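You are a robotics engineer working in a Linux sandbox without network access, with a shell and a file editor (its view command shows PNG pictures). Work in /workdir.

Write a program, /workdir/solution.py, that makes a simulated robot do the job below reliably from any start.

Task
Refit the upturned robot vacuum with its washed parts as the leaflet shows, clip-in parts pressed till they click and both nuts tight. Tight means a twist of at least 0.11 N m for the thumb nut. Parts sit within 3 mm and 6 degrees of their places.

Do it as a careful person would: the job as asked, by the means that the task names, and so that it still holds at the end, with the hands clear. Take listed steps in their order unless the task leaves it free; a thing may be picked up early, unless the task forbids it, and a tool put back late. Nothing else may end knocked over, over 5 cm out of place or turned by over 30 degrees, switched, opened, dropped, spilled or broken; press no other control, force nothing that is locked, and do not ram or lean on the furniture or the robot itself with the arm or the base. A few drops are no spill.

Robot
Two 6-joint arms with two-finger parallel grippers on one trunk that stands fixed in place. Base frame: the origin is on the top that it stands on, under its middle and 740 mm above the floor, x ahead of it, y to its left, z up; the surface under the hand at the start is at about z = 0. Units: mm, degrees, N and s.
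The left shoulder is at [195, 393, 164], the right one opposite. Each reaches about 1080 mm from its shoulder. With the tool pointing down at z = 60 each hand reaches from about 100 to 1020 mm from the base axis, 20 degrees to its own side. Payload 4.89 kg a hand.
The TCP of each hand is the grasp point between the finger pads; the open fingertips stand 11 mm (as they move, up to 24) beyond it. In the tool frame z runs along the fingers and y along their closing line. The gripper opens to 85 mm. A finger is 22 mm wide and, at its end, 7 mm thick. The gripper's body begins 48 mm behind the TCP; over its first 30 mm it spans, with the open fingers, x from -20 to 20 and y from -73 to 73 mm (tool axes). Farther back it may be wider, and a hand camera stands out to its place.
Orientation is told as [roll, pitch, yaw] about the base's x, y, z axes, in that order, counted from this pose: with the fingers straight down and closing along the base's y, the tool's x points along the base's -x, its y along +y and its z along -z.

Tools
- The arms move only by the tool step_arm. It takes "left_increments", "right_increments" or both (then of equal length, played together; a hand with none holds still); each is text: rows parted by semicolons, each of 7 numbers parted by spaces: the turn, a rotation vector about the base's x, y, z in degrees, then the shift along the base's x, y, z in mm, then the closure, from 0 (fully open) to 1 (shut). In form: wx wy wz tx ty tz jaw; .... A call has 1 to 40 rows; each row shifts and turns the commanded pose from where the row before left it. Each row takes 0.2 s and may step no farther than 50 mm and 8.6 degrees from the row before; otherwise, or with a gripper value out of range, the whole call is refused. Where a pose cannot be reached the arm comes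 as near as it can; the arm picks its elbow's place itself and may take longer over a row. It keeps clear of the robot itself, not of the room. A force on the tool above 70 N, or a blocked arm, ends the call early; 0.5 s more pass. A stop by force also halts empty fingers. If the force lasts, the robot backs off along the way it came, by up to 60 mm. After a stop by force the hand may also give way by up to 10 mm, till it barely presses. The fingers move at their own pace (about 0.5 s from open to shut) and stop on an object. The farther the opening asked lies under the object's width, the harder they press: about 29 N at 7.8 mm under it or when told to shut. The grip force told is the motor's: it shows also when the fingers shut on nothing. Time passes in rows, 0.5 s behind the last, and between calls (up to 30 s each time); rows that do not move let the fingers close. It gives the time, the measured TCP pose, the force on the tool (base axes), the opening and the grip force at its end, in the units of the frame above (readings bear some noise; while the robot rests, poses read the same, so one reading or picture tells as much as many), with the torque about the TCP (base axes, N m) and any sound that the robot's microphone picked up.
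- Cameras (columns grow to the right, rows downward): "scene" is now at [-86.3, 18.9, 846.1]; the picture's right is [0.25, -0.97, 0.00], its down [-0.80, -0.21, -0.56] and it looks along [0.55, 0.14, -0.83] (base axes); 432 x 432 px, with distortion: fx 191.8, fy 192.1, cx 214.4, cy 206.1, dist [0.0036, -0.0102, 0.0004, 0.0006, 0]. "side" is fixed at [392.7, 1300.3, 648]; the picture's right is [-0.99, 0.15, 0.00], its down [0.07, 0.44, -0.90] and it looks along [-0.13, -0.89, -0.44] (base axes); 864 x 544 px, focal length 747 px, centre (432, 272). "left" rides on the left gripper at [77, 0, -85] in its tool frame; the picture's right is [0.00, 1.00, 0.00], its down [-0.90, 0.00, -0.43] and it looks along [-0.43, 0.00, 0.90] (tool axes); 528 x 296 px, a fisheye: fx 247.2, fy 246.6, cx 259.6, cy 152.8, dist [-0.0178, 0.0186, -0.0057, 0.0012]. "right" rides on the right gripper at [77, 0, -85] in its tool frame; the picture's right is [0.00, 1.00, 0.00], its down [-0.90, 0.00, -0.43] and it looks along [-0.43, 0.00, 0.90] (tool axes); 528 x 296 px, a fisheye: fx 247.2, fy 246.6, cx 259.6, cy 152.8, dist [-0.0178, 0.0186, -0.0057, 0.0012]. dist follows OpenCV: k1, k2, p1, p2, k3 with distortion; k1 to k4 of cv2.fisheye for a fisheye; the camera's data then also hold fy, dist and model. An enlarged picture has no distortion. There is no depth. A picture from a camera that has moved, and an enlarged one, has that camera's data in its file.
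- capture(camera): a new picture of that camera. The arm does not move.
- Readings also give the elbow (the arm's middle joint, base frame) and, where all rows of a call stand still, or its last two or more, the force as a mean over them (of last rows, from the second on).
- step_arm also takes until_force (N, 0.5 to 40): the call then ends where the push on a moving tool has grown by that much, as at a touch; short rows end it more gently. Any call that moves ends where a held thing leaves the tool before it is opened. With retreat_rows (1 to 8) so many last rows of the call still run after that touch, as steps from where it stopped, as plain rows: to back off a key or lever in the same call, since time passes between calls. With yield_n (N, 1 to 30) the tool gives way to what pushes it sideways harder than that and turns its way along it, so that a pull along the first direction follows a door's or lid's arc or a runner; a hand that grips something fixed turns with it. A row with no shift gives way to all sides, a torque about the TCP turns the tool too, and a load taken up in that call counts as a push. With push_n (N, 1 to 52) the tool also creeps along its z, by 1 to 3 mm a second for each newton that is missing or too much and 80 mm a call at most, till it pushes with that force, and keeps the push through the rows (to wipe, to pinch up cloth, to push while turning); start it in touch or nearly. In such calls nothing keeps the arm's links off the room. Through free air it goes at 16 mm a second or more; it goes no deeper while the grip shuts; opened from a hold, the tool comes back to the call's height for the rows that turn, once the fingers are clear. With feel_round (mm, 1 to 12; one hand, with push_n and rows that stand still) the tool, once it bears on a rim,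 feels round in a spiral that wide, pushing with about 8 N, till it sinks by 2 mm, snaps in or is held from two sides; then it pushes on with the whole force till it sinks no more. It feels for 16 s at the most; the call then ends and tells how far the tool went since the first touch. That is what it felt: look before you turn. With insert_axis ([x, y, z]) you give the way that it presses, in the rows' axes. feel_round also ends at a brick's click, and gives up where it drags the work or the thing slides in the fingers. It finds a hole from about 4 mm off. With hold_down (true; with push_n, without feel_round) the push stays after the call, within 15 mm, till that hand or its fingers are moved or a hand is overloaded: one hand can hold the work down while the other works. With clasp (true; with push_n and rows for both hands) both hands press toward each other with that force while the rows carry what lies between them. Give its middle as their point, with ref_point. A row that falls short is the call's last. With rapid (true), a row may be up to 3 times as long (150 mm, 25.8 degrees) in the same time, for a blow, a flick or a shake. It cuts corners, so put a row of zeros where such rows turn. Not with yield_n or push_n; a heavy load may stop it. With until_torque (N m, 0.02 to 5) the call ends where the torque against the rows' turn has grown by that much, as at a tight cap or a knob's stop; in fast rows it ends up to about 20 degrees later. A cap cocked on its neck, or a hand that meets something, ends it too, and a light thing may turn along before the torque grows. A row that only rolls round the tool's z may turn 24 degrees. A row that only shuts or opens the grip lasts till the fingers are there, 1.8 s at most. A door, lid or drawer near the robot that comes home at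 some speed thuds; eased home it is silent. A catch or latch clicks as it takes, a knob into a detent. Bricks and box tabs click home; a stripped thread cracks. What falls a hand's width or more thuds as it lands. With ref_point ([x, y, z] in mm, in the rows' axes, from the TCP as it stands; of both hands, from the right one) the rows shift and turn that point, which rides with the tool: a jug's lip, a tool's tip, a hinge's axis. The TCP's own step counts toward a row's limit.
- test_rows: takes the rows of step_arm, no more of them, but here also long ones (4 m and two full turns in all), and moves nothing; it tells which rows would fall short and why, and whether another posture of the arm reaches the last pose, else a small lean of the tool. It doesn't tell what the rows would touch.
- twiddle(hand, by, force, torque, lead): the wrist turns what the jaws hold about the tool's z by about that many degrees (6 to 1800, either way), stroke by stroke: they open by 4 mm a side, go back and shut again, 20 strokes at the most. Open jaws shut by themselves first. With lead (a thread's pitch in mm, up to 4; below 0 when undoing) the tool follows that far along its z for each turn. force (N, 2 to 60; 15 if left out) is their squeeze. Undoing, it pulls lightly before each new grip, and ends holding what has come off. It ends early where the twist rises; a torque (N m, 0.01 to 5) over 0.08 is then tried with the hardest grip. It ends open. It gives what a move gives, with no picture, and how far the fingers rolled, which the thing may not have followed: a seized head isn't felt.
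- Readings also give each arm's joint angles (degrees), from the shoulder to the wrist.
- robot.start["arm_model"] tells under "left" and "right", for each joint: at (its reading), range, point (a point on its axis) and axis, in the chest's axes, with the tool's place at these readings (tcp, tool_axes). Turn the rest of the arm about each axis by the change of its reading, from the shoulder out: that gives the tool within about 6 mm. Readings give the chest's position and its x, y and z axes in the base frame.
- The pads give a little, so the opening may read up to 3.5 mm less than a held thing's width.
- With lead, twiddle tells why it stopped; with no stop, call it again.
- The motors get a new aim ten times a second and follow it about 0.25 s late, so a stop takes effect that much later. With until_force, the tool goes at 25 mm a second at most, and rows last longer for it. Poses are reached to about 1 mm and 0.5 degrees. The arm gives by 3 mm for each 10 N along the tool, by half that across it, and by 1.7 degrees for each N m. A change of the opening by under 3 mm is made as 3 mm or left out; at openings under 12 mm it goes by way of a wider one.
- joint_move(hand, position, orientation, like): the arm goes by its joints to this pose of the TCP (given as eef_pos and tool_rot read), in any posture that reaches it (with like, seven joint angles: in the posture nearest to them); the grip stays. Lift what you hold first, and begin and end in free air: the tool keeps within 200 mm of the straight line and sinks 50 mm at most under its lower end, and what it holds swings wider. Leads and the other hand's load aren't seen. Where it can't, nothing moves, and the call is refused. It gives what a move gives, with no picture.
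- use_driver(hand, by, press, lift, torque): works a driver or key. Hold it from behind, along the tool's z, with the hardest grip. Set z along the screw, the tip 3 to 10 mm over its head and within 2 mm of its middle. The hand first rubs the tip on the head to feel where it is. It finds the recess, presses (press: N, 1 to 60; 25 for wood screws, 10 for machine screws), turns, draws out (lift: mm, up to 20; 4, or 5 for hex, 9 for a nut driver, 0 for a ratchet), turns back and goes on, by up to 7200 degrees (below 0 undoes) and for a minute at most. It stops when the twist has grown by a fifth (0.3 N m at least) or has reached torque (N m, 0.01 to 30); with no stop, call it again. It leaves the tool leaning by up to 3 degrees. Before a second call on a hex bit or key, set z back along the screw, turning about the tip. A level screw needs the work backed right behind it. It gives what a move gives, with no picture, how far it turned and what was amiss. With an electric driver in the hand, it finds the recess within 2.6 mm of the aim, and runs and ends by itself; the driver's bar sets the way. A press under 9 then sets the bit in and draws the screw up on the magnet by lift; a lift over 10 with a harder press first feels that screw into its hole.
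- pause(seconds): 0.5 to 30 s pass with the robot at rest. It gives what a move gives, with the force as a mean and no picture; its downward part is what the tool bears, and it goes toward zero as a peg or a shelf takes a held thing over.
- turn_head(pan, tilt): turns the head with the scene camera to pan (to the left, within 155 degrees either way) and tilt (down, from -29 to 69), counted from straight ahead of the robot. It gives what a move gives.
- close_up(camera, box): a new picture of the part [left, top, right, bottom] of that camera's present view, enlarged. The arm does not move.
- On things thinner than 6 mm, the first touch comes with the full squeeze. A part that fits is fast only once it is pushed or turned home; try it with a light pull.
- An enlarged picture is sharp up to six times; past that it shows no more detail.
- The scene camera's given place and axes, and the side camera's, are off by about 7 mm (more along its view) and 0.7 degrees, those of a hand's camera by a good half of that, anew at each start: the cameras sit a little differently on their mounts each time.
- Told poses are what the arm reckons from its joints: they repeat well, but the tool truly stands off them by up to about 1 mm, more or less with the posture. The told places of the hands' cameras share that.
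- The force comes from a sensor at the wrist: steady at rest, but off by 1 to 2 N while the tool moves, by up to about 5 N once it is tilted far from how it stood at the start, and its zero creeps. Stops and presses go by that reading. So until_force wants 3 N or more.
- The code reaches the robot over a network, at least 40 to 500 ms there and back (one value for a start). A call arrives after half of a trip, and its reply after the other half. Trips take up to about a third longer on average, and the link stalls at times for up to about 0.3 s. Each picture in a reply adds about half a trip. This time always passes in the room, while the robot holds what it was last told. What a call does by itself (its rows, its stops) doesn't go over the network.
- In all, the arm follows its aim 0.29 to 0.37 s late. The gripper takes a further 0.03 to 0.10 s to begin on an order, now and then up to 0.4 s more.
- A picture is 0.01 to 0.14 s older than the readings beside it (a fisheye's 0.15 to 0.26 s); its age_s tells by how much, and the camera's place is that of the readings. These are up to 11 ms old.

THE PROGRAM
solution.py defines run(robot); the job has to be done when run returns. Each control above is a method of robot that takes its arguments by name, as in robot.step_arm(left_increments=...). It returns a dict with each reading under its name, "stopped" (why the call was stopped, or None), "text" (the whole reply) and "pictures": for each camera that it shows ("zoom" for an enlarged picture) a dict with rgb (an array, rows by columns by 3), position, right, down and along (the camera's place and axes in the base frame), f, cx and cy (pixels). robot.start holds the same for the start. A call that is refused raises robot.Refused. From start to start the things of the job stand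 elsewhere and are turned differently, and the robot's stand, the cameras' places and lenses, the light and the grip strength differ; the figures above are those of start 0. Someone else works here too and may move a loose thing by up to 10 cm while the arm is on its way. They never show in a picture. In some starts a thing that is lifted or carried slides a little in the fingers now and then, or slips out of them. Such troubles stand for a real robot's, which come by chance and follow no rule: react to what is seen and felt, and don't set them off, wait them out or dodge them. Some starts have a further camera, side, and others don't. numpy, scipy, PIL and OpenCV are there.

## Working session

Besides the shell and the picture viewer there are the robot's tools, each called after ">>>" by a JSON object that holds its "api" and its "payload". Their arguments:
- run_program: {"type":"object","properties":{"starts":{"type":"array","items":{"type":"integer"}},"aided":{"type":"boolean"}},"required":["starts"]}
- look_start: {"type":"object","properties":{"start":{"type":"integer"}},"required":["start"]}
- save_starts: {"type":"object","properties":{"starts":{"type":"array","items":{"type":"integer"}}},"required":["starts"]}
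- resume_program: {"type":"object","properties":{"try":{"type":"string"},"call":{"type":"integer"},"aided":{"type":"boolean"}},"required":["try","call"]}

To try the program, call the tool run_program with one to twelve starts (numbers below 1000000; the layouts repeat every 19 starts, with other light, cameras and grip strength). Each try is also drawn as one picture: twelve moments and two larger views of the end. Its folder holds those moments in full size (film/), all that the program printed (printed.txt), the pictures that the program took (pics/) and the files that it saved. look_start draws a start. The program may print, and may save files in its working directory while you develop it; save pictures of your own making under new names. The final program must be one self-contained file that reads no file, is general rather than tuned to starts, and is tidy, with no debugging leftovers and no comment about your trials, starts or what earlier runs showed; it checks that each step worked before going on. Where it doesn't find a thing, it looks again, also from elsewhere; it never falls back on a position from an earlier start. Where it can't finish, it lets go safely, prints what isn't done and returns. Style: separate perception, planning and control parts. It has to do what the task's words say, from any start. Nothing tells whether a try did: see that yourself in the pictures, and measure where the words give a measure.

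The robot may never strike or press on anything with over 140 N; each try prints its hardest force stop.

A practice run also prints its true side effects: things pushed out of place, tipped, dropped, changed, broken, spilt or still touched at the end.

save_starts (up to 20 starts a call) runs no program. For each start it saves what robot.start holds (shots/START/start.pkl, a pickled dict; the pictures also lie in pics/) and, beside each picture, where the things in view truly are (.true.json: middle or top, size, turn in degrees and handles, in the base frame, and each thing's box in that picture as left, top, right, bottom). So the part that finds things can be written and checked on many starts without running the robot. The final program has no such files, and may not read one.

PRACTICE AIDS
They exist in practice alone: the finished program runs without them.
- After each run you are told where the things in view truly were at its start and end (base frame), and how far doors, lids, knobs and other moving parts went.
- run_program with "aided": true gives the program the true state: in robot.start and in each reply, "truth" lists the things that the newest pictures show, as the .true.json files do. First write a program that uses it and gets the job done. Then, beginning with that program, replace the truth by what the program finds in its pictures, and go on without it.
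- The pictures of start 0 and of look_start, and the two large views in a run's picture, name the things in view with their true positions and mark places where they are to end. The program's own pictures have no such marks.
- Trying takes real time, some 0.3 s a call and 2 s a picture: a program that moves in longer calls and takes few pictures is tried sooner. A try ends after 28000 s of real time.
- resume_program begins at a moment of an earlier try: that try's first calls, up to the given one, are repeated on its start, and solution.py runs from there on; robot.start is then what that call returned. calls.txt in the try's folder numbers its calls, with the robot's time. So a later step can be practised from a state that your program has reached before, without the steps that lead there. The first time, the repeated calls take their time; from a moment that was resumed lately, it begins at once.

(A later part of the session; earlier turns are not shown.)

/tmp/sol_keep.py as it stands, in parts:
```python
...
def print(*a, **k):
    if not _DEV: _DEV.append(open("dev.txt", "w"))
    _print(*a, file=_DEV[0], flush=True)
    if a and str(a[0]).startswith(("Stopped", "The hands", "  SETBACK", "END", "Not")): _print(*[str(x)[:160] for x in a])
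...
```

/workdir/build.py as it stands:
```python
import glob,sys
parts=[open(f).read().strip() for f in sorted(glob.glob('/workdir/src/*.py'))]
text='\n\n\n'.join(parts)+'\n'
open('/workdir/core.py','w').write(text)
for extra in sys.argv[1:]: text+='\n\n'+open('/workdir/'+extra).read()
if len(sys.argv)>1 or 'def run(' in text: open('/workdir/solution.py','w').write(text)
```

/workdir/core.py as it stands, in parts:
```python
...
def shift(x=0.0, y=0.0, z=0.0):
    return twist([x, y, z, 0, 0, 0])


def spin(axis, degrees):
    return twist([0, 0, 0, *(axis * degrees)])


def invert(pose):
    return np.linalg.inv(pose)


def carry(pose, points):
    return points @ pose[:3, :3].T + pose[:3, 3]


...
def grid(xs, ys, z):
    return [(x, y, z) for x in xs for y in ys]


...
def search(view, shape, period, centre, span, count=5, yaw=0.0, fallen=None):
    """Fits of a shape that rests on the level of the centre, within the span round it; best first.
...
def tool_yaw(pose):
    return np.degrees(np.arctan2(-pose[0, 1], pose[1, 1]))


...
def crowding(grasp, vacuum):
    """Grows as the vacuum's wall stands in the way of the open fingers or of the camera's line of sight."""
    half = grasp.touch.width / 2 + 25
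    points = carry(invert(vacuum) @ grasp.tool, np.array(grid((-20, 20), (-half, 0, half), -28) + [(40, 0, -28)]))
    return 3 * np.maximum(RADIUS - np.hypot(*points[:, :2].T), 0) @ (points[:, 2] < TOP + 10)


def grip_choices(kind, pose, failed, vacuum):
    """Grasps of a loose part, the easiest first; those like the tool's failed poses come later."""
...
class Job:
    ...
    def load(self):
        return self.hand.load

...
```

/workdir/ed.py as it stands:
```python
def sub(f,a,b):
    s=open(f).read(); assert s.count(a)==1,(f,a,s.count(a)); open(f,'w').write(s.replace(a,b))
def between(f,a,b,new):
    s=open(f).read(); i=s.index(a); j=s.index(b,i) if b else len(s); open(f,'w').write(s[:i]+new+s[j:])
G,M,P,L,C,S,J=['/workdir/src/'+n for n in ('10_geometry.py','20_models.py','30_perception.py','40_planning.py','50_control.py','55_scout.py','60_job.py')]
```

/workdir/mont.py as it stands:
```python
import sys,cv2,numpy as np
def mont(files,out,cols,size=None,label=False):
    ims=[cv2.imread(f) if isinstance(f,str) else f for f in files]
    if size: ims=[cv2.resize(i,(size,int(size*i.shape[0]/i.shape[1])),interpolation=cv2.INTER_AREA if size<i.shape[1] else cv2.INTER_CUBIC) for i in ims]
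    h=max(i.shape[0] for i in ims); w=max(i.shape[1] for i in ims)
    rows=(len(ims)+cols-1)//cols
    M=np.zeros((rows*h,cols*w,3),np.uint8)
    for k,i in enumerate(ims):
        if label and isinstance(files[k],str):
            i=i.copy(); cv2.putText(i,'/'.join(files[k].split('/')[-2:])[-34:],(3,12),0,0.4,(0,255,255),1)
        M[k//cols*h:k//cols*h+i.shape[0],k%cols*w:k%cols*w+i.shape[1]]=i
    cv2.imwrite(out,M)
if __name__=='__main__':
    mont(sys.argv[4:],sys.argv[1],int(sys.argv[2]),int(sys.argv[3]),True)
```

>>> {"api": "run_program", "payload": {"starts": [7,2,9,5,13,10], "aided": true}}

```text
start 7: the program ran to its end; ended at 472 s after 300 calls; force stops 0; side effects: none; picture: runs/046_start7/film.png
truly, at the start (base frame, mm): robot vacuum middle [360.0, 100.0, 46.0], turned -90.0 degrees; battery pack middle [288.0, 485.0, 28.0], turned -90.0 degrees; orange roller middle [405.0, 450.0, 18.0], turned -90.0 degrees; green roller middle [350.0, 450.0, 18.0], turned -90.0 degrees; side brush middle [503.0, 325.0, 11.0], turned -90.0 degrees; side brush middle [418.0, 325.0, 11.0], turned -90.0 degrees; dust cup middle [498.0, -168.0, 31.0], turned -90.0 degrees; foam filter middle [418.0, -144.0, 29.0], turned -90.0 degrees; pleated filter middle [418.0, -229.0, 29.0], turned -90.0 degrees; mop pad middle [241.0, -185.0, 10.0], turned -90.0 degrees; mop pad middle [242.0, -275.0, 10.0], turned -90.0 degrees; battery cover middle [230.0, 480.0, 12.0], turned -90.0 degrees; drive module middle [255.0, 390.0, 30.0], turned -90.0 degrees; drive module middle [255.0, 324.0, 30.0], turned -90.0 degrees; castor middle [328.0, -229.0, 24.0], turned -90.0 degrees; roller guard middle [488.0, 450.0, 11.0], turned -90.0 degrees
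truly, at the end (base frame, mm): robot vacuum middle [360.0, 100.0, 46.0], turned -90.0 degrees; battery pack middle [288.0, 485.0, 28.0], turned -90.0 degrees; orange roller middle [405.0, 450.0, 18.0], turned -90.0 degrees; green roller middle [350.0, 450.0, 18.0], turned -90.0 degrees; side brush middle [446.0, 196.0, 73.0], turned 30.0 degrees; side brush middle [456.0, 11.0, 73.0], turned -90.0 degrees; dust cup middle [498.0, -168.0, 31.0], turned -90.0 degrees; foam filter middle [418.0, -144.0, 29.0], turned -90.0 degrees; pleated filter middle [418.0, -229.0, 29.0], turned -90.0 degrees; mop pad middle [241.0, -185.0, 10.0], turned -90.0 degrees; mop pad middle [242.0, -275.0, 10.0], turned -90.0 degrees; battery cover middle [230.0, 480.0, 12.0], turned -90.0 degrees; drive module middle [360.0, 212.0, 66.0], turned -90.0 degrees; drive module middle [360.0, -12.0, 66.0], turned -90.0 degrees; castor middle [328.0, -229.0, 24.0], turned -90.0 degrees; roller guard middle [488.0, 450.0, 11.0], turned -90.0 degrees
  SETBACK in put_in #36: the drive module slipped out of the fingers
  SETBACK in put_in #95: the side brush slipped out of the fingers
  SETBACK in take #126: the side brush could not be gripped
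  SETBACK in take #185: the side brush could not be gripped
  SETBACK in put_in #234: the mop disc slipped out of the fingers
END fitted 6 t=467

start 2: the program ran to its end; ended at 711 s after 322 calls; force stops 0; side effects: none; picture: runs/046_start2/film.png
truly, at the start (base frame, mm): robot vacuum middle [360.0, 150.0, 46.0], turned -90.0 degrees; battery pack middle [273.0, 540.0, 28.0], turned -87.0 degrees; orange roller middle [391.0, 510.0, 18.0], turned -87.0 degrees; green roller middle [336.0, 508.0, 18.0], turned -87.0 degrees; side brush middle [494.0, 390.0, 11.0], turned -87.0 degrees; side brush middle [409.0, 386.0, 11.0], turned -87.0 degrees; dust cup middle [500.0, -130.0, 31.0], turned -93.0 degrees; foam filter middle [421.0, -102.0, 29.0], turned -93.0 degrees; pleated filter middle [418.0, -187.0, 29.0], turned -93.0 degrees; mop pad middle [243.0, -134.0, 10.0], turned -93.0 degrees; mop pad middle [239.0, -224.0, 10.0], turned -93.0 degrees; battery cover middle [215.0, 533.0, 12.0], turned -87.0 degrees; drive module middle [244.0, 444.0, 30.0], turned -87.0 degrees; drive module middle [247.0, 378.0, 30.0], turned -87.0 degrees; castor middle [328.0, -183.0, 24.0], turned -93.0 degrees; roller guard middle [474.0, 514.0, 11.0], turned -87.0 degrees
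truly, at the end (base frame, mm): robot vacuum middle [360.0, 150.0, 46.0], turned -90.0 degrees; battery pack middle [273.0, 540.0, 28.0], turned -87.0 degrees; orange roller middle [391.0, 511.0, 18.0], turned -87.0 degrees; green roller middle [336.0, 508.0, 18.0], turned -87.0 degrees; side brush middle [446.0, 246.0, 73.0], turned 31.0 degrees; side brush middle [457.0, 61.0, 73.0], turned -90.0 degrees; dust cup middle [500.0, -130.0, 31.0], turned -93.0 degrees; foam filter middle [421.0, -102.0, 29.0], turned -93.0 degrees; pleated filter middle [418.0, -187.0, 29.0], turned -93.0 degrees; mop pad middle [243.0, -134.0, 10.0], turned -93.0 degrees; mop pad middle [239.0, -224.0, 10.0], turned -93.0 degrees; battery cover middle [215.0, 533.0, 12.0], turned -87.0 degrees; drive module middle [360.0, 38.0, 66.0], turned -90.0 degrees; drive module middle [360.0, 262.0, 66.0], turned -90.0 degrees; castor middle [328.0, -182.0, 24.0], turned -93.0 degrees; roller guard middle [474.0, 514.0, 11.0], turned -87.0 degrees
  SETBACK in put_in #36: the drive module slipped out of the fingers
  SETBACK in put_in #114: the side brush slipped out of the fingers
  SETBACK in take #186: the side brush could not be gripped
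  SETBACK in secure #213: the side brush is not in its seat
  SETBACK in put_in #259: the mop disc slipped out of the fingers
END fitted 6 t=703

start 9: the program ran to its end; ended at 703 s after 334 calls; force stops 0; side effects: none; picture: runs/046_start9/film.png
truly, at the start (base frame, mm): robot vacuum middle [360.0, 0.0, 46.0], turned -90.0 degrees; battery pack middle [265.0, 411.0, 28.0], turned -92.0 degrees; orange roller middle [381.0, 372.0, 18.0], turned -92.0 degrees; green roller middle [326.0, 373.0, 18.0], turned -92.0 degrees; side brush middle [474.0, 243.0, 11.0], turned -92.0 degrees; side brush middle [389.0, 246.0, 11.0], turned -92.0 degrees; dust cup middle [484.0, -287.0, 31.0], turned -95.0 degrees; foam filter middle [407.0, -255.0, 29.0], turned -95.0 degrees; pleated filter middle [400.0, -340.0, 29.0], turned -95.0 degrees; mop pad middle [227.0, -281.0, 10.0], turned -95.0 degrees; mop pad middle [220.0, -371.0, 10.0], turned -95.0 degrees; battery cover middle [207.0, 408.0, 12.0], turned -92.0 degrees; drive module middle [229.0, 317.0, 30.0], turned -92.0 degrees; drive module middle [227.0, 251.0, 30.0], turned -92.0 degrees; castor middle [310.0, -333.0, 24.0], turned -95.0 degrees; roller guard middle [464.0, 369.0, 11.0], turned -92.0 degrees
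truly, at the end (base frame, mm): robot vacuum middle [360.0, 0.0, 46.0], turned -90.0 degrees; battery pack middle [265.0, 411.0, 28.0], turned -92.0 degrees; orange roller middle [381.0, 372.0, 18.0], turned -92.0 degrees; green roller middle [326.0, 375.0, 18.0], turned -91.0 degrees; side brush middle [456.0, 89.0, 73.0], turned -90.0 degrees; side brush middle [457.0, -89.0, 73.0], turned -89.0 degrees; dust cup middle [484.0, -287.0, 31.0], turned -95.0 degrees; foam filter middle [407.0, -256.0, 29.0], turned -95.0 degrees; pleated filter middle [400.0, -340.0, 29.0], turned -95.0 degrees; mop pad middle [227.0, -281.0, 10.0], turned -95.0 degrees; mop pad middle [220.0, -371.0, 10.0], turned -95.0 degrees; battery cover middle [207.0, 408.0, 12.0], turned -92.0 degrees; drive module middle [360.0, 112.0, 66.0], turned 90.0 degrees; drive module middle [360.0, -112.0, 66.0], turned -90.0 degrees; castor middle [310.0, -333.0, 24.0], turned -95.0 degrees; roller guard middle [464.0, 369.0, 11.0], turned -92.0 degrees
  SETBACK in put_in #36: the drive module slipped out of the fingers
  SETBACK in put_in #173: the side brush slipped out of the fingers
  SETBACK in put_in #264: the mop disc slipped out of the fingers
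END fitted 6 t=699

start 5: the program ran to its end; ended at 458 s after 281 calls; force stops 0; side effects: none; picture: runs/046_start5/film.png
truly, at the start (base frame, mm): robot vacuum middle [360.0, 100.0, 46.0], turned -90.0 degrees; battery pack middle [263.0, 495.0, 28.0], turned -91.0 degrees; orange roller middle [379.0, 457.0, 18.0], turned -91.0 degrees; green roller middle [324.0, 458.0, 18.0], turned -91.0 degrees; side brush middle [474.0, 329.0, 11.0], turned -91.0 degrees; side brush middle [389.0, 332.0, 11.0], turned -91.0 degrees; dust cup middle [494.0, -153.0, 31.0], turned -88.0 degrees; foam filter middle [413.0, -131.0, 29.0], turned -88.0 degrees; pleated filter middle [416.0, -216.0, 29.0], turned -88.0 degrees; mop pad middle [237.0, -177.0, 10.0], turned -88.0 degrees; mop pad middle [241.0, -267.0, 10.0], turned -88.0 degrees; battery cover middle [205.0, 491.0, 12.0], turned -91.0 degrees; drive module middle [228.0, 401.0, 30.0], turned -91.0 degrees; drive module middle [226.0, 335.0, 30.0], turned -91.0 degrees; castor middle [326.0, -219.0, 24.0], turned -88.0 degrees; roller guard middle [462.0, 455.0, 11.0], turned -91.0 degrees
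truly, at the end (base frame, mm): robot vacuum middle [360.0, 100.0, 46.0], turned -90.0 degrees; battery pack middle [263.0, 495.0, 28.0], turned -91.0 degrees; orange roller middle [379.0, 457.0, 18.0], turned -91.0 degrees; green roller middle [324.0, 458.0, 18.0], turned -91.0 degrees; side brush middle [457.0, 11.0, 73.0], turned -90.0 degrees; side brush middle [457.0, 190.0, 73.0], turned -90.0 degrees; dust cup middle [494.0, -153.0, 31.0], turned -88.0 degrees; foam filter middle [413.0, -131.0, 29.0], turned -88.0 degrees; pleated filter middle [416.0, -216.0, 29.0], turned -88.0 degrees; mop pad middle [237.0, -177.0, 10.0], turned -88.0 degrees; mop pad middle [241.0, -267.0, 10.0], turned -88.0 degrees; battery cover middle [205.0, 491.0, 12.0], turned -91.0 degrees; drive module middle [360.0, -12.0, 66.0], turned -90.0 degrees; drive module middle [360.0, 212.0, 66.0], turned -90.0 degrees; castor middle [326.0, -219.0, 24.0], turned -88.0 degrees; roller guard middle [462.0, 455.0, 11.0], turned -91.0 degrees
  SETBACK in put_in #36: the drive module slipped out of the fingers
  SETBACK in put_in #96: the side brush slipped out of the fingers
  SETBACK in feel #112: the side brush slipped out of the fingers
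  SETBACK in put_in #219: the mop disc slipped out of the fingers
END fitted 6 t=454

start 13: the program ran to its end; ended at 456 s after 235 calls; force stops 0; side effects: none; picture: runs/046_start13/film.png
truly, at the start (base frame, mm): robot vacuum middle [351.0, 3.0, 46.0], turned -90.0 degrees; battery pack middle [272.0, 409.0, 28.0], turned -90.0 degrees; orange roller middle [389.0, 375.0, 18.0], turned -90.0 degrees; green roller middle [334.0, 374.0, 18.0], turned -90.0 degrees; side brush middle [488.0, 250.0, 11.0], turned -90.0 degrees; side brush middle [403.0, 250.0, 11.0], turned -90.0 degrees; dust cup middle [484.0, -280.0, 31.0], turned -91.0 degrees; foam filter middle [404.0, -253.0, 29.0], turned -91.0 degrees; pleated filter middle [402.0, -338.0, 29.0], turned -91.0 degrees; mop pad middle [226.0, -289.0, 10.0], turned -91.0 degrees; mop pad middle [224.0, -379.0, 10.0], turned -91.0 degrees; battery cover middle [214.0, 404.0, 12.0], turned -90.0 degrees; drive module middle [240.0, 314.0, 30.0], turned -90.0 degrees; drive module middle [240.0, 248.0, 30.0], turned -90.0 degrees; castor middle [312.0, -336.0, 24.0], turned -91.0 degrees; roller guard middle [472.0, 375.0, 11.0], turned -90.0 degrees
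truly, at the end (base frame, mm): robot vacuum middle [351.0, 3.0, 46.0], turned -90.0 degrees; battery pack middle [272.0, 409.0, 28.0], turned -90.0 degrees; orange roller middle [389.0, 375.0, 18.0], turned -90.0 degrees; green roller middle [334.0, 375.0, 18.0], turned -90.0 degrees; side brush middle [446.0, 93.0, 73.0], turned -90.0 degrees; side brush middle [448.0, -85.0, 73.0], turned -89.0 degrees; dust cup middle [483.0, -279.0, 31.0], turned -91.0 degrees; foam filter middle [404.0, -253.0, 29.0], turned -91.0 degrees; pleated filter middle [402.0, -338.0, 29.0], turned -91.0 degrees; mop pad middle [226.0, -289.0, 10.0], turned -91.0 degrees; mop pad middle [224.0, -379.0, 10.0], turned -91.0 degrees; battery cover middle [214.0, 404.0, 12.0], turned -90.0 degrees; drive module middle [352.0, -109.0, 66.0], turned -90.0 degrees; drive module middle [351.0, 115.0, 66.0], turned -90.0 degrees; castor middle [312.0, -336.0, 24.0], turned -91.0 degrees; roller guard middle [472.0, 375.0, 11.0], turned -90.0 degrees
  SETBACK in put_in #36: the drive module slipped out of the fingers
  SETBACK in put_in #98: the side brush slipped out of the fingers
  SETBACK in put_in #173: the mop disc slipped out of the fingers
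END fitted 6 t=452

start 10: the program ran to its end; ended at 378 s after 237 calls; force stops 0; side effects: none; picture: runs/046_start10/film.png
truly, at the start (base frame, mm): robot vacuum middle [334.0, 1.0, 46.0], turned -89.0 degrees; battery pack middle [282.0, 389.0, 28.0], turned -89.0 degrees; orange roller middle [399.0, 356.0, 18.0], turned -89.0 degrees; green roller middle [344.0, 355.0, 18.0], turned -89.0 degrees; side brush middle [499.0, 232.0, 11.0], turned -89.0 degrees; side brush middle [414.0, 231.0, 11.0], turned -89.0 degrees; dust cup middle [505.0, -250.0, 31.0], turned -90.0 degrees; foam filter middle [425.0, -225.0, 29.0], turned -90.0 degrees; pleated filter middle [425.0, -310.0, 29.0], turned -90.0 degrees; mop pad middle [248.0, -265.0, 10.0], turned -90.0 degrees; mop pad middle [248.0, -355.0, 10.0], turned -90.0 degrees; battery cover middle [224.0, 383.0, 12.0], turned -89.0 degrees; drive module middle [250.0, 293.0, 30.0], turned -89.0 degrees; drive module middle [252.0, 227.0, 30.0], turned -89.0 degrees; castor middle [335.0, -310.0, 24.0], turned -90.0 degrees; roller guard middle [482.0, 357.0, 11.0], turned -89.0 degrees
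truly, at the end (base frame, mm): robot vacuum middle [334.0, 2.0, 46.0], turned -89.0 degrees; battery pack middle [282.0, 389.0, 28.0], turned -89.0 degrees; orange roller middle [399.0, 356.0, 18.0], turned -89.0 degrees; green roller middle [344.0, 355.0, 18.0], turned -89.0 degrees; side brush middle [430.0, 92.0, 73.0], turned -89.0 degrees; side brush middle [433.0, -86.0, 73.0], turned -89.0 degrees; dust cup middle [505.0, -250.0, 31.0], turned -90.0 degrees; foam filter middle [425.0, -225.0, 29.0], turned -90.0 degrees; pleated filter middle [425.0, -310.0, 29.0], turned -90.0 degrees; mop pad middle [248.0, -265.0, 10.0], turned -90.0 degrees; mop pad middle [248.0, -355.0, 10.0], turned -90.0 degrees; battery cover middle [224.0, 383.0, 12.0], turned -89.0 degrees; drive module middle [332.0, 114.0, 66.0], turned -89.0 degrees; drive module middle [336.0, -110.0, 66.0], turned -89.0 degrees; castor middle [335.0, -310.0, 24.0], turned -90.0 degrees; roller guard middle [482.0, 357.0, 11.0], turned -89.0 degrees
  SETBACK in put_in #36: the drive module slipped out of the fingers
  SETBACK in put_in #97: the side brush slipped out of the fingers
  SETBACK in put_in #174: the mop disc slipped out of the fingers
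END fitted 6 t=374
```

```bash
cd /workdir && awk '/^== side brush/{f=1} /^== mop disc/{f=0} f' runs/046_start7/dev.txt | cut -c1-130 | head -90; echo ------; awk '/^== side brush/{f=1} /^== mop disc/{f=0} f' runs/046_start2/dev.txt | cut -c1-130 | head -90
```

```text
== side brush (89, -89, 66.0) #85 t=152
  [18] rough side brush [495.6 324.9   4.   -0.1] tilt 0.0 s0.97 n69 c0.81
  [19] spot side brush [496.2 324.5   4.    0. ] tilt 0.0 s1.00 n72 c0.73
  grip by right yaw 0 lean 0 #89
  [20] gripped side brush [496.1 324.8   4.1  -0.3] tilt 0.1 s0.91 n46 c0.47
   width 25.9 grip 36.4 vs expected [ 0.11  0.3  -0.04 -0.   -0.    0.07]
  INJECT side brush row 6 of 13 #94
  HEARD #95 thud
  SETBACK in put_in #95: the side brush slipped out of the fingers
  RECOVER [483.2 167.8 150.8 179.8] t=165.9
  [21] trouble [0. 0. 0. 0.] tilt 0.0 s0.00 n0 c1.00
== side brush (89, -89, 66.0) #98 t=169
  [-] rough side brush nothing
  survey left ((array([55.,  0.,  0.]), 370),) #98
  [23] rough side brush [494.8 234.9   4.   39.2] tilt 0.0 s0.96 n68 c0.75
  [24] spot side brush [496.1 234.9   0.   39.1] tilt 0.0 s0.94 n68 c0.73
  grip by right yaw 39 lean 0 #108
  [25] NOT GRIPPED side brush [495.7 235.4   0.   39.1] tilt 0.3 s0.40 n20 c0.30
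   width 25.9 grip 35.9 vs expected [ 0.03  0.2   0.01 -0.   -0.   -0.1 ]
  GRIP FAILED #113 [-0.8 -0.1 72.   0.2  0.  -0.1] [0.5, 0.5, 0.1] 36.0
  [26] spot side brush [495.7 234.9   0.1  39. ] tilt 0.0 s0.97 n70 c0.66
  grip by right yaw -21 lean 0 #117
    feel 5 True #118 [-0.5 -0.1 16.3  0.   0.1  0.4] [0.4, 0.8, 0.6] 35.5
  GRIP FAILED #120 [ 0.  -0.2 72.2  0.1  0.1 -0.1] [0.2, 0.2, -0.1] 36.0
  [27] spot side brush [495.5 234.8   0.1  39. ] tilt 0.0 s0.99 n71 c0.68
  grip by right yaw -81 lean 0 #124
    feel 5 True #125 [ 0.7 -0.5 14.   0.1  0.  -0.2] [0.3, -0.3, 1.6] 36.0
  GRIP FAILED #126 [ 0.4 -0.4 71.8  0.1 -0.1 -0.2] [0.2, 0.2, 0.1] 36.0
  SETBACK in take #126: the side brush could not be gripped
  RECOVER [495.9 234.4 102.2  98.8] t=207.8
  [28] trouble [0. 0. 0. 0.] tilt 0.0 s0.00 n0 c1.00
== side brush (89, -89, 66.0) #129 t=211
  [29] spot side brush [411.3 324.9   3.7  -0.1] tilt 0.0 s1.00 n58 c0.79
  [30] spot side brush [411.3 324.9   3.9   0. ] tilt 0.0 s1.00 n72 c0.74
  grip by right yaw 0 lean 0 #137
  [31] gripped side brush [411.3 325.5   4.    0.1] tilt 0.1 s0.93 n46 c0.45
   width 25.9 grip 29.6 vs expected [ 0.05  0.09 -0.06  0.   -0.   -0.07]
  [32] held side brush [469.7  11.  131.4   0.1] tilt 0.2 s0.89 n45 c0.63
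   slide [ 0.12 -0.09  0.07  0.02 -0.    0.  ] width 25.9 
  [33] anchor [360.8  99.8   0.3   0. ] tilt 0.0 s0.95 n300 c0.80
    feel 6 True #149 [-0.6 -0.4 -0.  -0.1 -0.1  0.1] [-0.1, 0.8, 1.6] 25.9
  lower -> True
    feel 6 True #154 [-0.4 -0.2  8.5 -0.1 -0.1  0.1] [-0.1, 0.0, 1.0] 12.0
  pushed to -0.3
  [34] seated side brush [449.1  10.8  66.3  -0.1] tilt 0.0 s0.96 n65 c0.72
   off [-0.79 -0.07  0.02  0.   -0.03 -0.12]
== side brush (89, 89, 66.0) #158 t=253
  [35] rough side brush [404.7 451.2   4.3  85.5] tilt 0.0 s0.49 n36 c0.48
  survey left ((array([55.,  0.,  0.]), 370),) #158
  [36] rough side brush [494.4 235.5   4.   39.2] tilt 0.0 s0.91 n64 c0.77
  [37] spot side brush [495.7 235.3   0.1  39. ] tilt 0.0 s0.97 n70 c0.73
  grip by right yaw 39 lean 0 #168
  [38] NOT GRIPPED side brush [495.5 235.3   0.1  39.2] tilt 0.3 s0.41 n20 c0.29
   width 25.9 grip 29.2 vs expected [ 0.3  -0.02  0.03  0.   -0.   -0.15]
  GRIP FAILED #173 [ 0.4  0.6 72.   0.3 -0.2  0.1] [0.4, 0.1, -0.1] 36.0
  [39] spot side brush [495.9 234.8   0.3  39. ] tilt 0.0 s0.97 n70 c0.67
  grip by right yaw -21 lean 0 #177
    feel 5 True #178 [ 0.7  1.  15.3 -0.2 -0.   0. ] [0.6, 1.0, 0.9] 36.0
  GRIP FAILED #179 [ 0.3  0.7 72.2 -0.1 -0.2  0. ] [0.1, 0.2, 0.3] 36.0
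  [40] spot side brush [495.6 235.    0.1  39.1] tilt 0.0 s0.99 n71 c0.68
  grip by right yaw -81 lean 0 #183
    feel 5 True #184 [ 0.8  0.3 13.9 -0.2 -0.  -0.2] [0.2, 0.4, 1.9] 36.0
  GRIP FAILED #185 [ 0.5  0.5 71.5 -0.2 -0.2 -0.2] [-0.5, 0.2, -0.6] 36.0
  SETBACK in take #185: the side brush could not be gripped
  RECOVER [496.1 235.5 101.9  98.9] t=291.3
  [41] trouble [0. 0. 0. 0.] tilt 0.0 s0.00 n0 c1.00
== side brush (89, 89, 66.0) #188 t=295
  [42] spot side brush [495.7 235.4   0.1  38.8] tilt 0.1 s0.97 n69 c0.70
  grip by right yaw 99 lean 0 #192
    feel 5 True #193 [ 0.3  0.4 13.9 -0.2 -0.   0.3] [-0.4, -0.4, 1.4] 36.0
  GRIP FAILED #194 [ 0.1  0.5 71.8 -0.2 -0.1  0.3] [0.2, 0.1, -0.2] 36.0
  [43] spot side brush [495.3 234.9   0.1  38.8] tilt 0.1 s0.99 n72 c0.82
  grip by right yaw -141 lean 0 #198
  [44] gripped side brush [495.7 234.9   0.1  38.9] tilt 0.2 s0.96 n40 c0.43
   width 25.9 grip 36.5 vs expected [ 0.14  0.19 -0.04 -0.   -0.    0.05]
  [45] held side brush [460.3 171.7 132.7 120.2] tilt 0.1 s0.99 n41 c0.64
   slide [-0.29  0.17 -0.24 -0.   -0.02 -0.01] width 25.9 
  [46] anchor [361.   99.9   0.4  -0. ] tilt 0.0 s0.92 n280 c0.80
    feel 6 True #208 [-0.   0.1 -0.1  0.1 -0.   0.2] [0.2, 0.1, 1.0] 25.9
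  lower -> True
    feel 6 True #213 [ 0.9  0.8  8.5 -0.  -0.  60.1] [0.1, 0.3, 1.5] 12.0
  pushed to -0.3
  [47] seated side brush [450.5 189.   66.4 120. ] tilt 0.0 s0.95 n64 c0.83
   off [ 0.49  0.18  0.01  0.01 -0.01  0.03]
------
== side brush (89, -89, 66.0) #86 t=198
  [18] rough side brush [487.3 389.7   4.    2.4] tilt 0.0 s0.87 n63 c0.65
  mount [-2.03  3.16 -5.17 -0.07 -0.26  0.02] vacuum [360.2 150.    0.   -0. ] strays 0.17 views 5
  [19] spot side brush [486.8 389.5   4.1   2.5] tilt 0.0 s0.99 n71 c0.72
  grip by left yaw 2 lean 0 #108
  [20] gripped side brush [486.8 389.5   4.    2.3] tilt 0.3 s0.94 n44 c0.58
   width 26.0 grip 29.1 vs expected [ 0.09 -0.34  0.06 -0.   -0.    0.31]
  INJECT side brush row 6 of 13 #113
  HEARD #114 thud
  SETBACK in put_in #114: the side brush slipped out of the fingers
  RECOVER [ 477.9  225.7  152.5 -178.4] t=270.8
  [21] trouble [0. 0. 0. 0.] tilt 0.0 s0.00 n0 c1.00
== side brush (89, -89, 66.0) #117 t=275
  [-] rough side brush nothing
  survey left ((array([55.,  0.,  0.]), 370),) #117
  [23] rough side brush [402.5 385.8   4.2   2.4] tilt 0.0 s0.88 n49 c0.72
  [24] spot side brush [401.8 385.5   3.9   2.5] tilt 0.0 s0.99 n71 c0.67
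  grip by left yaw 3 lean 0 #125
  [25] gripped side brush [402.  385.1   3.9   2.2] tilt 0.2 s0.90 n42 c0.45
   width 26.0 grip 23.7 vs expected [-0.1  -0.37 -0.02 -0.   -0.    0.23]
  [26] held side brush [469.8  60.7 131.8  -0.1] tilt 0.2 s0.88 n42 c0.61
   slide [ 0.01 -0.12  0.07  0.01  0.04  0.01] width 26.0 
  [27] anchor [360.3 150.2   0.   -0. ] tilt 0.0 s0.88 n282 c0.80
    feel 6 True #137 [ 0.5 -0.5 -0.   0.2 -0.1 -0.1] [-0.4, 0.0, 1.3] 26.0
  lower -> True
    feel 6 True #142 [-0.4 -0.8  8.7  0.2 -0.1 -0.1] [0.2, -0.2, 1.1] 12.1
  pushed to 0.1
  [28] seated side brush [449.9  60.7  66.1   0.3] tilt 0.0 s0.95 n64 c0.80
   off [ 0.69 -0.4   0.05  0.01 -0.01  0.31]
== side brush (89, 89, 66.0) #145 t=327
  [29] rough side brush [473.3 313.    4.2  10.5] tilt 0.0 s0.73 n52 c0.64
  [30] spot side brush [472.4 314.4   5.    5.2] tilt 16.1 s0.96 n70 c0.65
  grip by right yaw 3 lean 16 #152
    feel 5 True #153 [ 0.5 -4.2 18.9 -0.3 -0.1  0. ] [-0.4, -0.4, 1.6] 36.3
  GRIP FAILED #154 [  0.9 -17.1  70.5  -0.2  -0.2   0. ] [-0.4, -1.4, 0.4] 36.3
  [31] spot side brush [472.5 314.1   4.8  51.1] tilt 16.1 s0.82 n59 c0.64
  [32] spot side brush [472.3 315.    5.6   4.7] tilt 16.8 s0.95 n69 c0.51
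  [33] spot side brush [473.4 314.6   2.4   4.7] tilt 15.9 s0.98 n71 c0.76
  grip by right yaw -56 lean 16 #167
    feel 5 True #168 [-0.1 -0.8 17.4 -0.5  0.2  0.3] [-0.1, -1.9, 0.9] 36.3
  GRIP FAILED #169 [-2.1 -2.2 72.2 -0.4  0.   0.2] [-0.4, -1.7, 0.1] 36.3
  [34] spot side brush [472.2 314.    5.   41.2] tilt 16.3 s0.84 n61 c0.68
  [35] spot side brush [472.3 314.    5.    4.9] tilt 16.5 s0.90 n64 c0.65
  [36] spot side brush [474.2 316.    2.6   5.4] tilt 15.3 s0.82 n59 c0.71
  grip by right yaw 66 lean 15 #181
  [37] NOT GRIPPED side brush [ 474.3  316.1    2.7 -116.1] tilt 15.7 s0.17 n6 c0.18
   width 24.4 grip 29.1 vs expected [-0.    0.37 -0.09  0.14 -0.12  0.08]
  GRIP FAILED #186 [10.3 -4.8 70.6  0.3 -0.  -0.2] [-0.9, -1.0, 0.7] 36.3
  SETBACK in take #186: the side brush could not be gripped
  RECOVER [ 485.9  303.3  102.3 -116. ] t=448.3
  [38] trouble [0. 0. 0. 0.] tilt 0.0 s0.00 n0 c1.00
== side brush (89, 89, 66.0) #189 t=453
  [39] spot side brush [474.5 315.4   5.8  12.5] tilt 17.6 s0.91 n66 c0.77
  grip by right yaw -107 lean 18 #193
  [40] gripped side brush [ 474.4  315.3    5.1 -108.8] tilt 17.1 s0.86 n41 c0.42
   width 24.9 grip 29.2 vs expected [-0.33  0.03  0.62 -0.17 -0.75 -0.37]
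  [41] held side brush [470.  238.8 132.5  -0.1] tilt 0.3 s0.83 n40 c0.34
   slide [-0.51 -0.02 -0.33  0.03  0.01  0.09] width 24.9 
  [42] anchor [360.3 150.    0.   -0.1] tilt 0.0 s0.89 n289 c0.80
    feel 6 True #204 [-0.3 -0.3  0.6 -0.2  0.1 -0. ] [0.4, -0.3, 1.6] 24.4
  lower -> True
    feel 6 True #209 [ 0.7 -0.6  7.1 -0.1 -0.4  0.5] [0.5, -0.7, 1.5] 11.7
  pushed to -0.8
  [43] seated side brush [450.2 239.1  66.1 -11.6] tilt 0.0 s0.96 n65 c0.81
   off [  0.79   0.17   0.04  -0.02  -0.   -11.59]
  SETBACK in secure #213: the side brush is not in its seat
  RECOVER [ 449.2  239.4  164.2 -179.9] t=505.1
  [44] trouble [0. 0. 0. 0.] tilt 0.0 s0.00 n0 c1.00
== side brush (89, 89, 66.0) #216 t=510
  [45] spot side brush [450.5 239.4  66.1 108.5] tilt 0.0 s0.95 n68 c0.82
  grip by right yaw -12 lean 0 #220
  [46] gripped side brush [449.5 239.9  66.   -9.4] tilt 0.3 s0.88 n44 c0.57
   width 25.3 grip 29.6 vs expected [ 1.09  0.43  0.01 -0.    0.01 -2.08]
  [47] held side brush [469.2 238.1 132.4   0.2] tilt 0.2 s0.84 n42 c0.57
   slide [ 0.02 -0.02  0.02 -0.01  0.02 -0.23] width 25.3 
  [48] anchor [360.4 150.2   0.1  -0. ] tilt 0.0 s0.91 n292 c0.80
    feel 6 True #232 [ 0.5 -0.1 -0.1  0.2  0.1  0.1] [0.2, -0.6, 0.8] 25.3
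  lower -> True
    feel 6 True #237 [-1.5  0.4  7.4  0.1  0.1  2.1] [0.0, -1.6, 1.1] 12.3
  pushed to -0.9
  [49] seated side brush [450.3 239.2  66.2   0.6] tilt 0.0 s0.96 n65 c0.82
   off [ 0.81  0.06  0.05 -0.01 -0.02  0.59]
```

```bash
cd /workdir && A=runs/046_start7; B=runs/046_start2; python3 mont.py m.png 4 400 $A/n023.jpg $A/n024.jpg $A/n025.jpg $A/n044.jpg $B/n029.jpg $B/n030.jpg $B/n037.jpg $B/n040.jpg
```

```text
(no output)
```

View /workdir/m.png

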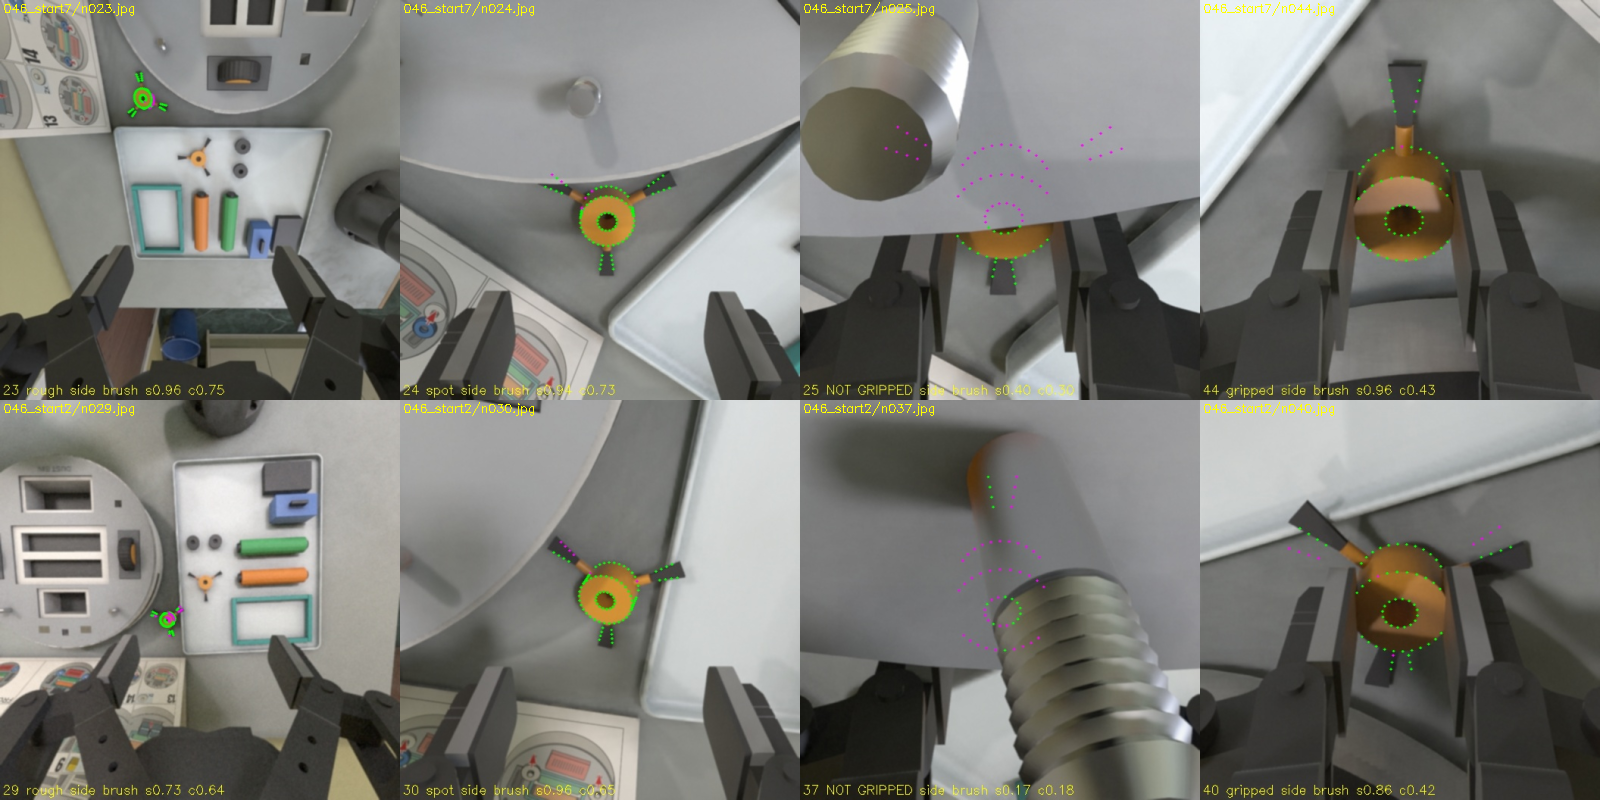

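```bash
cd /workdir && python3 build.py && cp core.py core_old.py && cat > e7.py <<'E'
from ed import *
sub(L, '''    """Grows as the vacuum's wall stands in the way of the open fingers or of the camera's line of sight."""
    half = grasp.touch.width / 2 + 25
    points = carry(invert(vacuum) @ grasp.tool, np.array(grid((-20, 20), (-half, 0, half), -28) + [(40, 0, -28)]))
''', '''    """Grows as the vacuum stands in the way of the open gripper or of the camera's line of sight."""
    half = max(grasp.touch.width / 2 + 25, 60)
    points = carry(invert(vacuum) @ grasp.tool, np.array(grid((-20, 20), (-half, 0, half), -28) + [(60, 0, -28)]))
''')
E
python3 e7.py && python3 build.py && python3 - <<'E'
import json,glob,numpy as np, core, core_old
names={'filter lid':'dust lid'}
from collections import Counter
worst={}
for s in range(19):
    things={}
    for f in glob.glob(f'shots/{s}/pics/*.true.json'):
        j=json.load(open(f)); j=j['things'] if isinstance(j,dict) else j
        for t in j:
            if 'middle' in t: things[(t['name'],round(t['middle'][0]),round(t['middle'][1]))]=t
    vac=[t for t in things.values() if t['name']=='robot vacuum'][0]
    for t in things.values():
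        n=names.get(t['name'],t['name'])
        firsts=[]
        for m in (core_old,core):
            k=[k for k,_ in m.LEAFLET if k.name==n]
            if not k: break
            k=k[0]; turn=[v for kk,v in t.items() if 'turn' in kk][0]
            pose=m.shift(t['middle'][0]-(7 if n=='side brush' else 0),t['middle'][1],m.TRAY)@m.spin(m.Z,turn+90)
            V=m.shift(*vac['middle'][:2],0)
            g=m.grip_choices(k,pose,[],V)
            firsts.append([round(m.tool_yaw(x.tool)) for x in g[:2]])
            worst[n]=min(worst.get(n,999),np.hypot(*(pose[:2,3]-V[:2,3])))
        if firsts and firsts[0]!=firsts[1]: print(s,n,firsts)
print({k:round(v) for k,v in worst.items()})
m=core; V=m.shift(360,100,0)
print([round(m.tool_yaw(g.tool)) for g in m.grip_choices(m.BRUSH,m.shift(495.7,235,0)@m.spin(m.Z,39),[],V)])
E
```

```text
Traceback (most recent call last):
  File "<stdin>", line 11, in <module>
IndexError: list index out of range
```

```bash
cd /workdir && ls shots/0/pics; head -c 900 shots/0/pics/000_scene.true.json
```

```text
000_left.json
000_left.png
000_left.true.json
000_right.json
000_right.png
000_right.true.json
000_scene.json
000_scene.png
000_scene.true.json
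000_side.json
000_side.png
000_side.true.json
{"time_s": 0.0, "things": [{"name": "robot vacuum", "centre": [360.0, 100.0, 46.0], "size": [310.0, 310.0, 92.0], "yaw": -90.0, "tilt": 0, "foot_top_z": [0.0, 92.0], "box": [187, 193, 254, 255]}, {"name": "battery pack", "centre": [282.0, 527.0, 28.0], "size": [70.0, 36.0, 48.0], "yaw": -99.0, "tilt": 0, "foot_top_z": [4.0, 53.0]}, {"name": "orange roller", "centre": [392.0, 474.0, 18.0], "size": [128.0, 28.0, 28.0], "yaw": -99.0, "tilt": 0, "foot_top_z": [4.0, 32.0], "box": [141, 197, 163, 209]}, {"name": "green roller", "centre": [337.0, 483.0, 18.0], "size": [128.0, 28.0, 28.0], "yaw": -99.0, "tilt": 0, "foot_top_z": [4.0, 32.0]}, {"name": "side brush", "centre": [468.0, 335.0, 11.0], "size": [68.0, 59.0, 15.0], "yaw": -99.0, "tilt": 0, "foot_top_z": [4.0, 19.0], "box": [174, 194, 186, 204]}, {"name": "side brush", "centre": [384.0, 348.0, 11.0], "size": [68.0, 59.0, 15.0], "yaw": -99
```

```bash
cd /workdir && cat > t_crowd.py <<'E'
import json,glob,numpy as np, core, core_old
names={'filter lid':'dust lid'}
worst={}
for s in range(19):
    things={}
    for f in glob.glob(f'shots/{s}/pics/*.true.json'):
        for t in json.load(open(f))['things']:
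            if 'centre' in t: things[(t['name'],round(t['centre'][0]),round(t['centre'][1]))]=t
    vac=[t for t in things.values() if t['name']=='robot vacuum'][0]
    for t in things.values():
        n=names.get(t['name'],t['name'])
        firsts=[]
        for m in (core_old,core):
            k=[k for k,_ in m.LEAFLET if k.name==n]
            if not k: break
            k=k[0]
            pose=m.shift(t['centre'][0]-(7 if n=='side brush' else 0),t['centre'][1],m.TRAY)@m.spin(m.Z,t['yaw']+90)
            V=m.shift(*vac['centre'][:2],0)
            g=m.grip_choices(k,pose,[],V)
            firsts.append([round(m.tool_yaw(x.tool)) for x in g[:2]])
            worst[n]=min(worst.get(n,999),np.hypot(*(pose[:2,3]-V[:2,3])))
        if firsts and firsts[0]!=firsts[1]: print(s,n,firsts)
print({k:round(v) for k,v in worst.items()})
m=core; V=m.shift(360,100,0)
print([round(m.tool_yaw(g.tool)) for g in m.grip_choices(m.BRUSH,m.shift(495.7,235,0)@m.spin(m.Z,39),[],V)])
E
python3 t_crowd.py
```

```text
{'battery pack': 391, 'orange roller': 350, 'green roller': 350, 'side brush': 225, 'dust cup': 277, 'foam filter': 231, 'pleated filter': 315, 'mop pad': 280, 'battery cover': 398, 'drive module': 240, 'castor': 311, 'roller guard': 362}
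[-141, 39, -81, 99, -21, 159]
```

```bash
cd /workdir && python3 - <<'E'
import re,glob,numpy as np, core, core_old
worst={};n=0
for d in glob.glob('runs/039_start*')+glob.glob('runs/03[01]_start*'):
    txt=open(d+'/dev.txt').read()
    v=[float(x) for x in re.search(r'vacuum \[(.*?)\]',txt).group(1).split()]
    for name,p,tl in re.findall(r'\] spot (thumb nut|mop disc|dust lid) \[(.*?)\] tilt ([\d.]+)',txt):
        p=[float(x) for x in p.split()]
        if float(tl)>4 or p[2]>8: continue
        firsts=[]; n+=1
        for m in (core_old,core):
            k=[k for k,_ in m.LEAFLET if k.name==name][0]
            g=m.grip_choices(k,m.shift(*p[:3])@m.spin(m.Z,p[3]),[],m.shift(v[0],v[1],0))
            firsts.append([round(m.tool_yaw(x.tool)) for x in g[:1]])
        r=np.hypot(p[0]-v[0],p[1]-v[1]); worst[name]=min(worst.get(name,999),r)
        if firsts[0]!=firsts[1]: print(d,name,p,round(r),firsts)
print(n,worst)
E
```

```text
runs/039_start94 thumb nut [285.1, 359.4, 4.0, 0.0] 205 [[0], [60]]
runs/039_start99 thumb nut [285.4, 255.0, 4.0, 0.0] 208 [[0], [60]]
runs/031_start77 thumb nut [317.6, 312.1, 4.0, 0.0] 214 [[0], [-30]]
runs/031_start64 thumb nut [335.5, 305.4, 4.1, 0.0] 208 [[0], [60]]
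runs/030_start56 thumb nut [286.1, 354.7, 4.0, 0.0] 205 [[0], [60]]
runs/031_start75 thumb nut [284.5, 355.3, 4.1, 0.0] 204 [[0], [60]]
runs/031_start68 thumb nut [306.9, 355.0, 4.1, 0.0] 210 [[0], [-30]]
runs/031_start61 thumb nut [286.2, 255.1, 4.1, 0.0] 208 [[0], [60]]
193 {'dust lid': np.float64(324.3361836120047), 'thumb nut': np.float64(176.68121009320717), 'mop disc': np.float64(228.30177397471095)}
```

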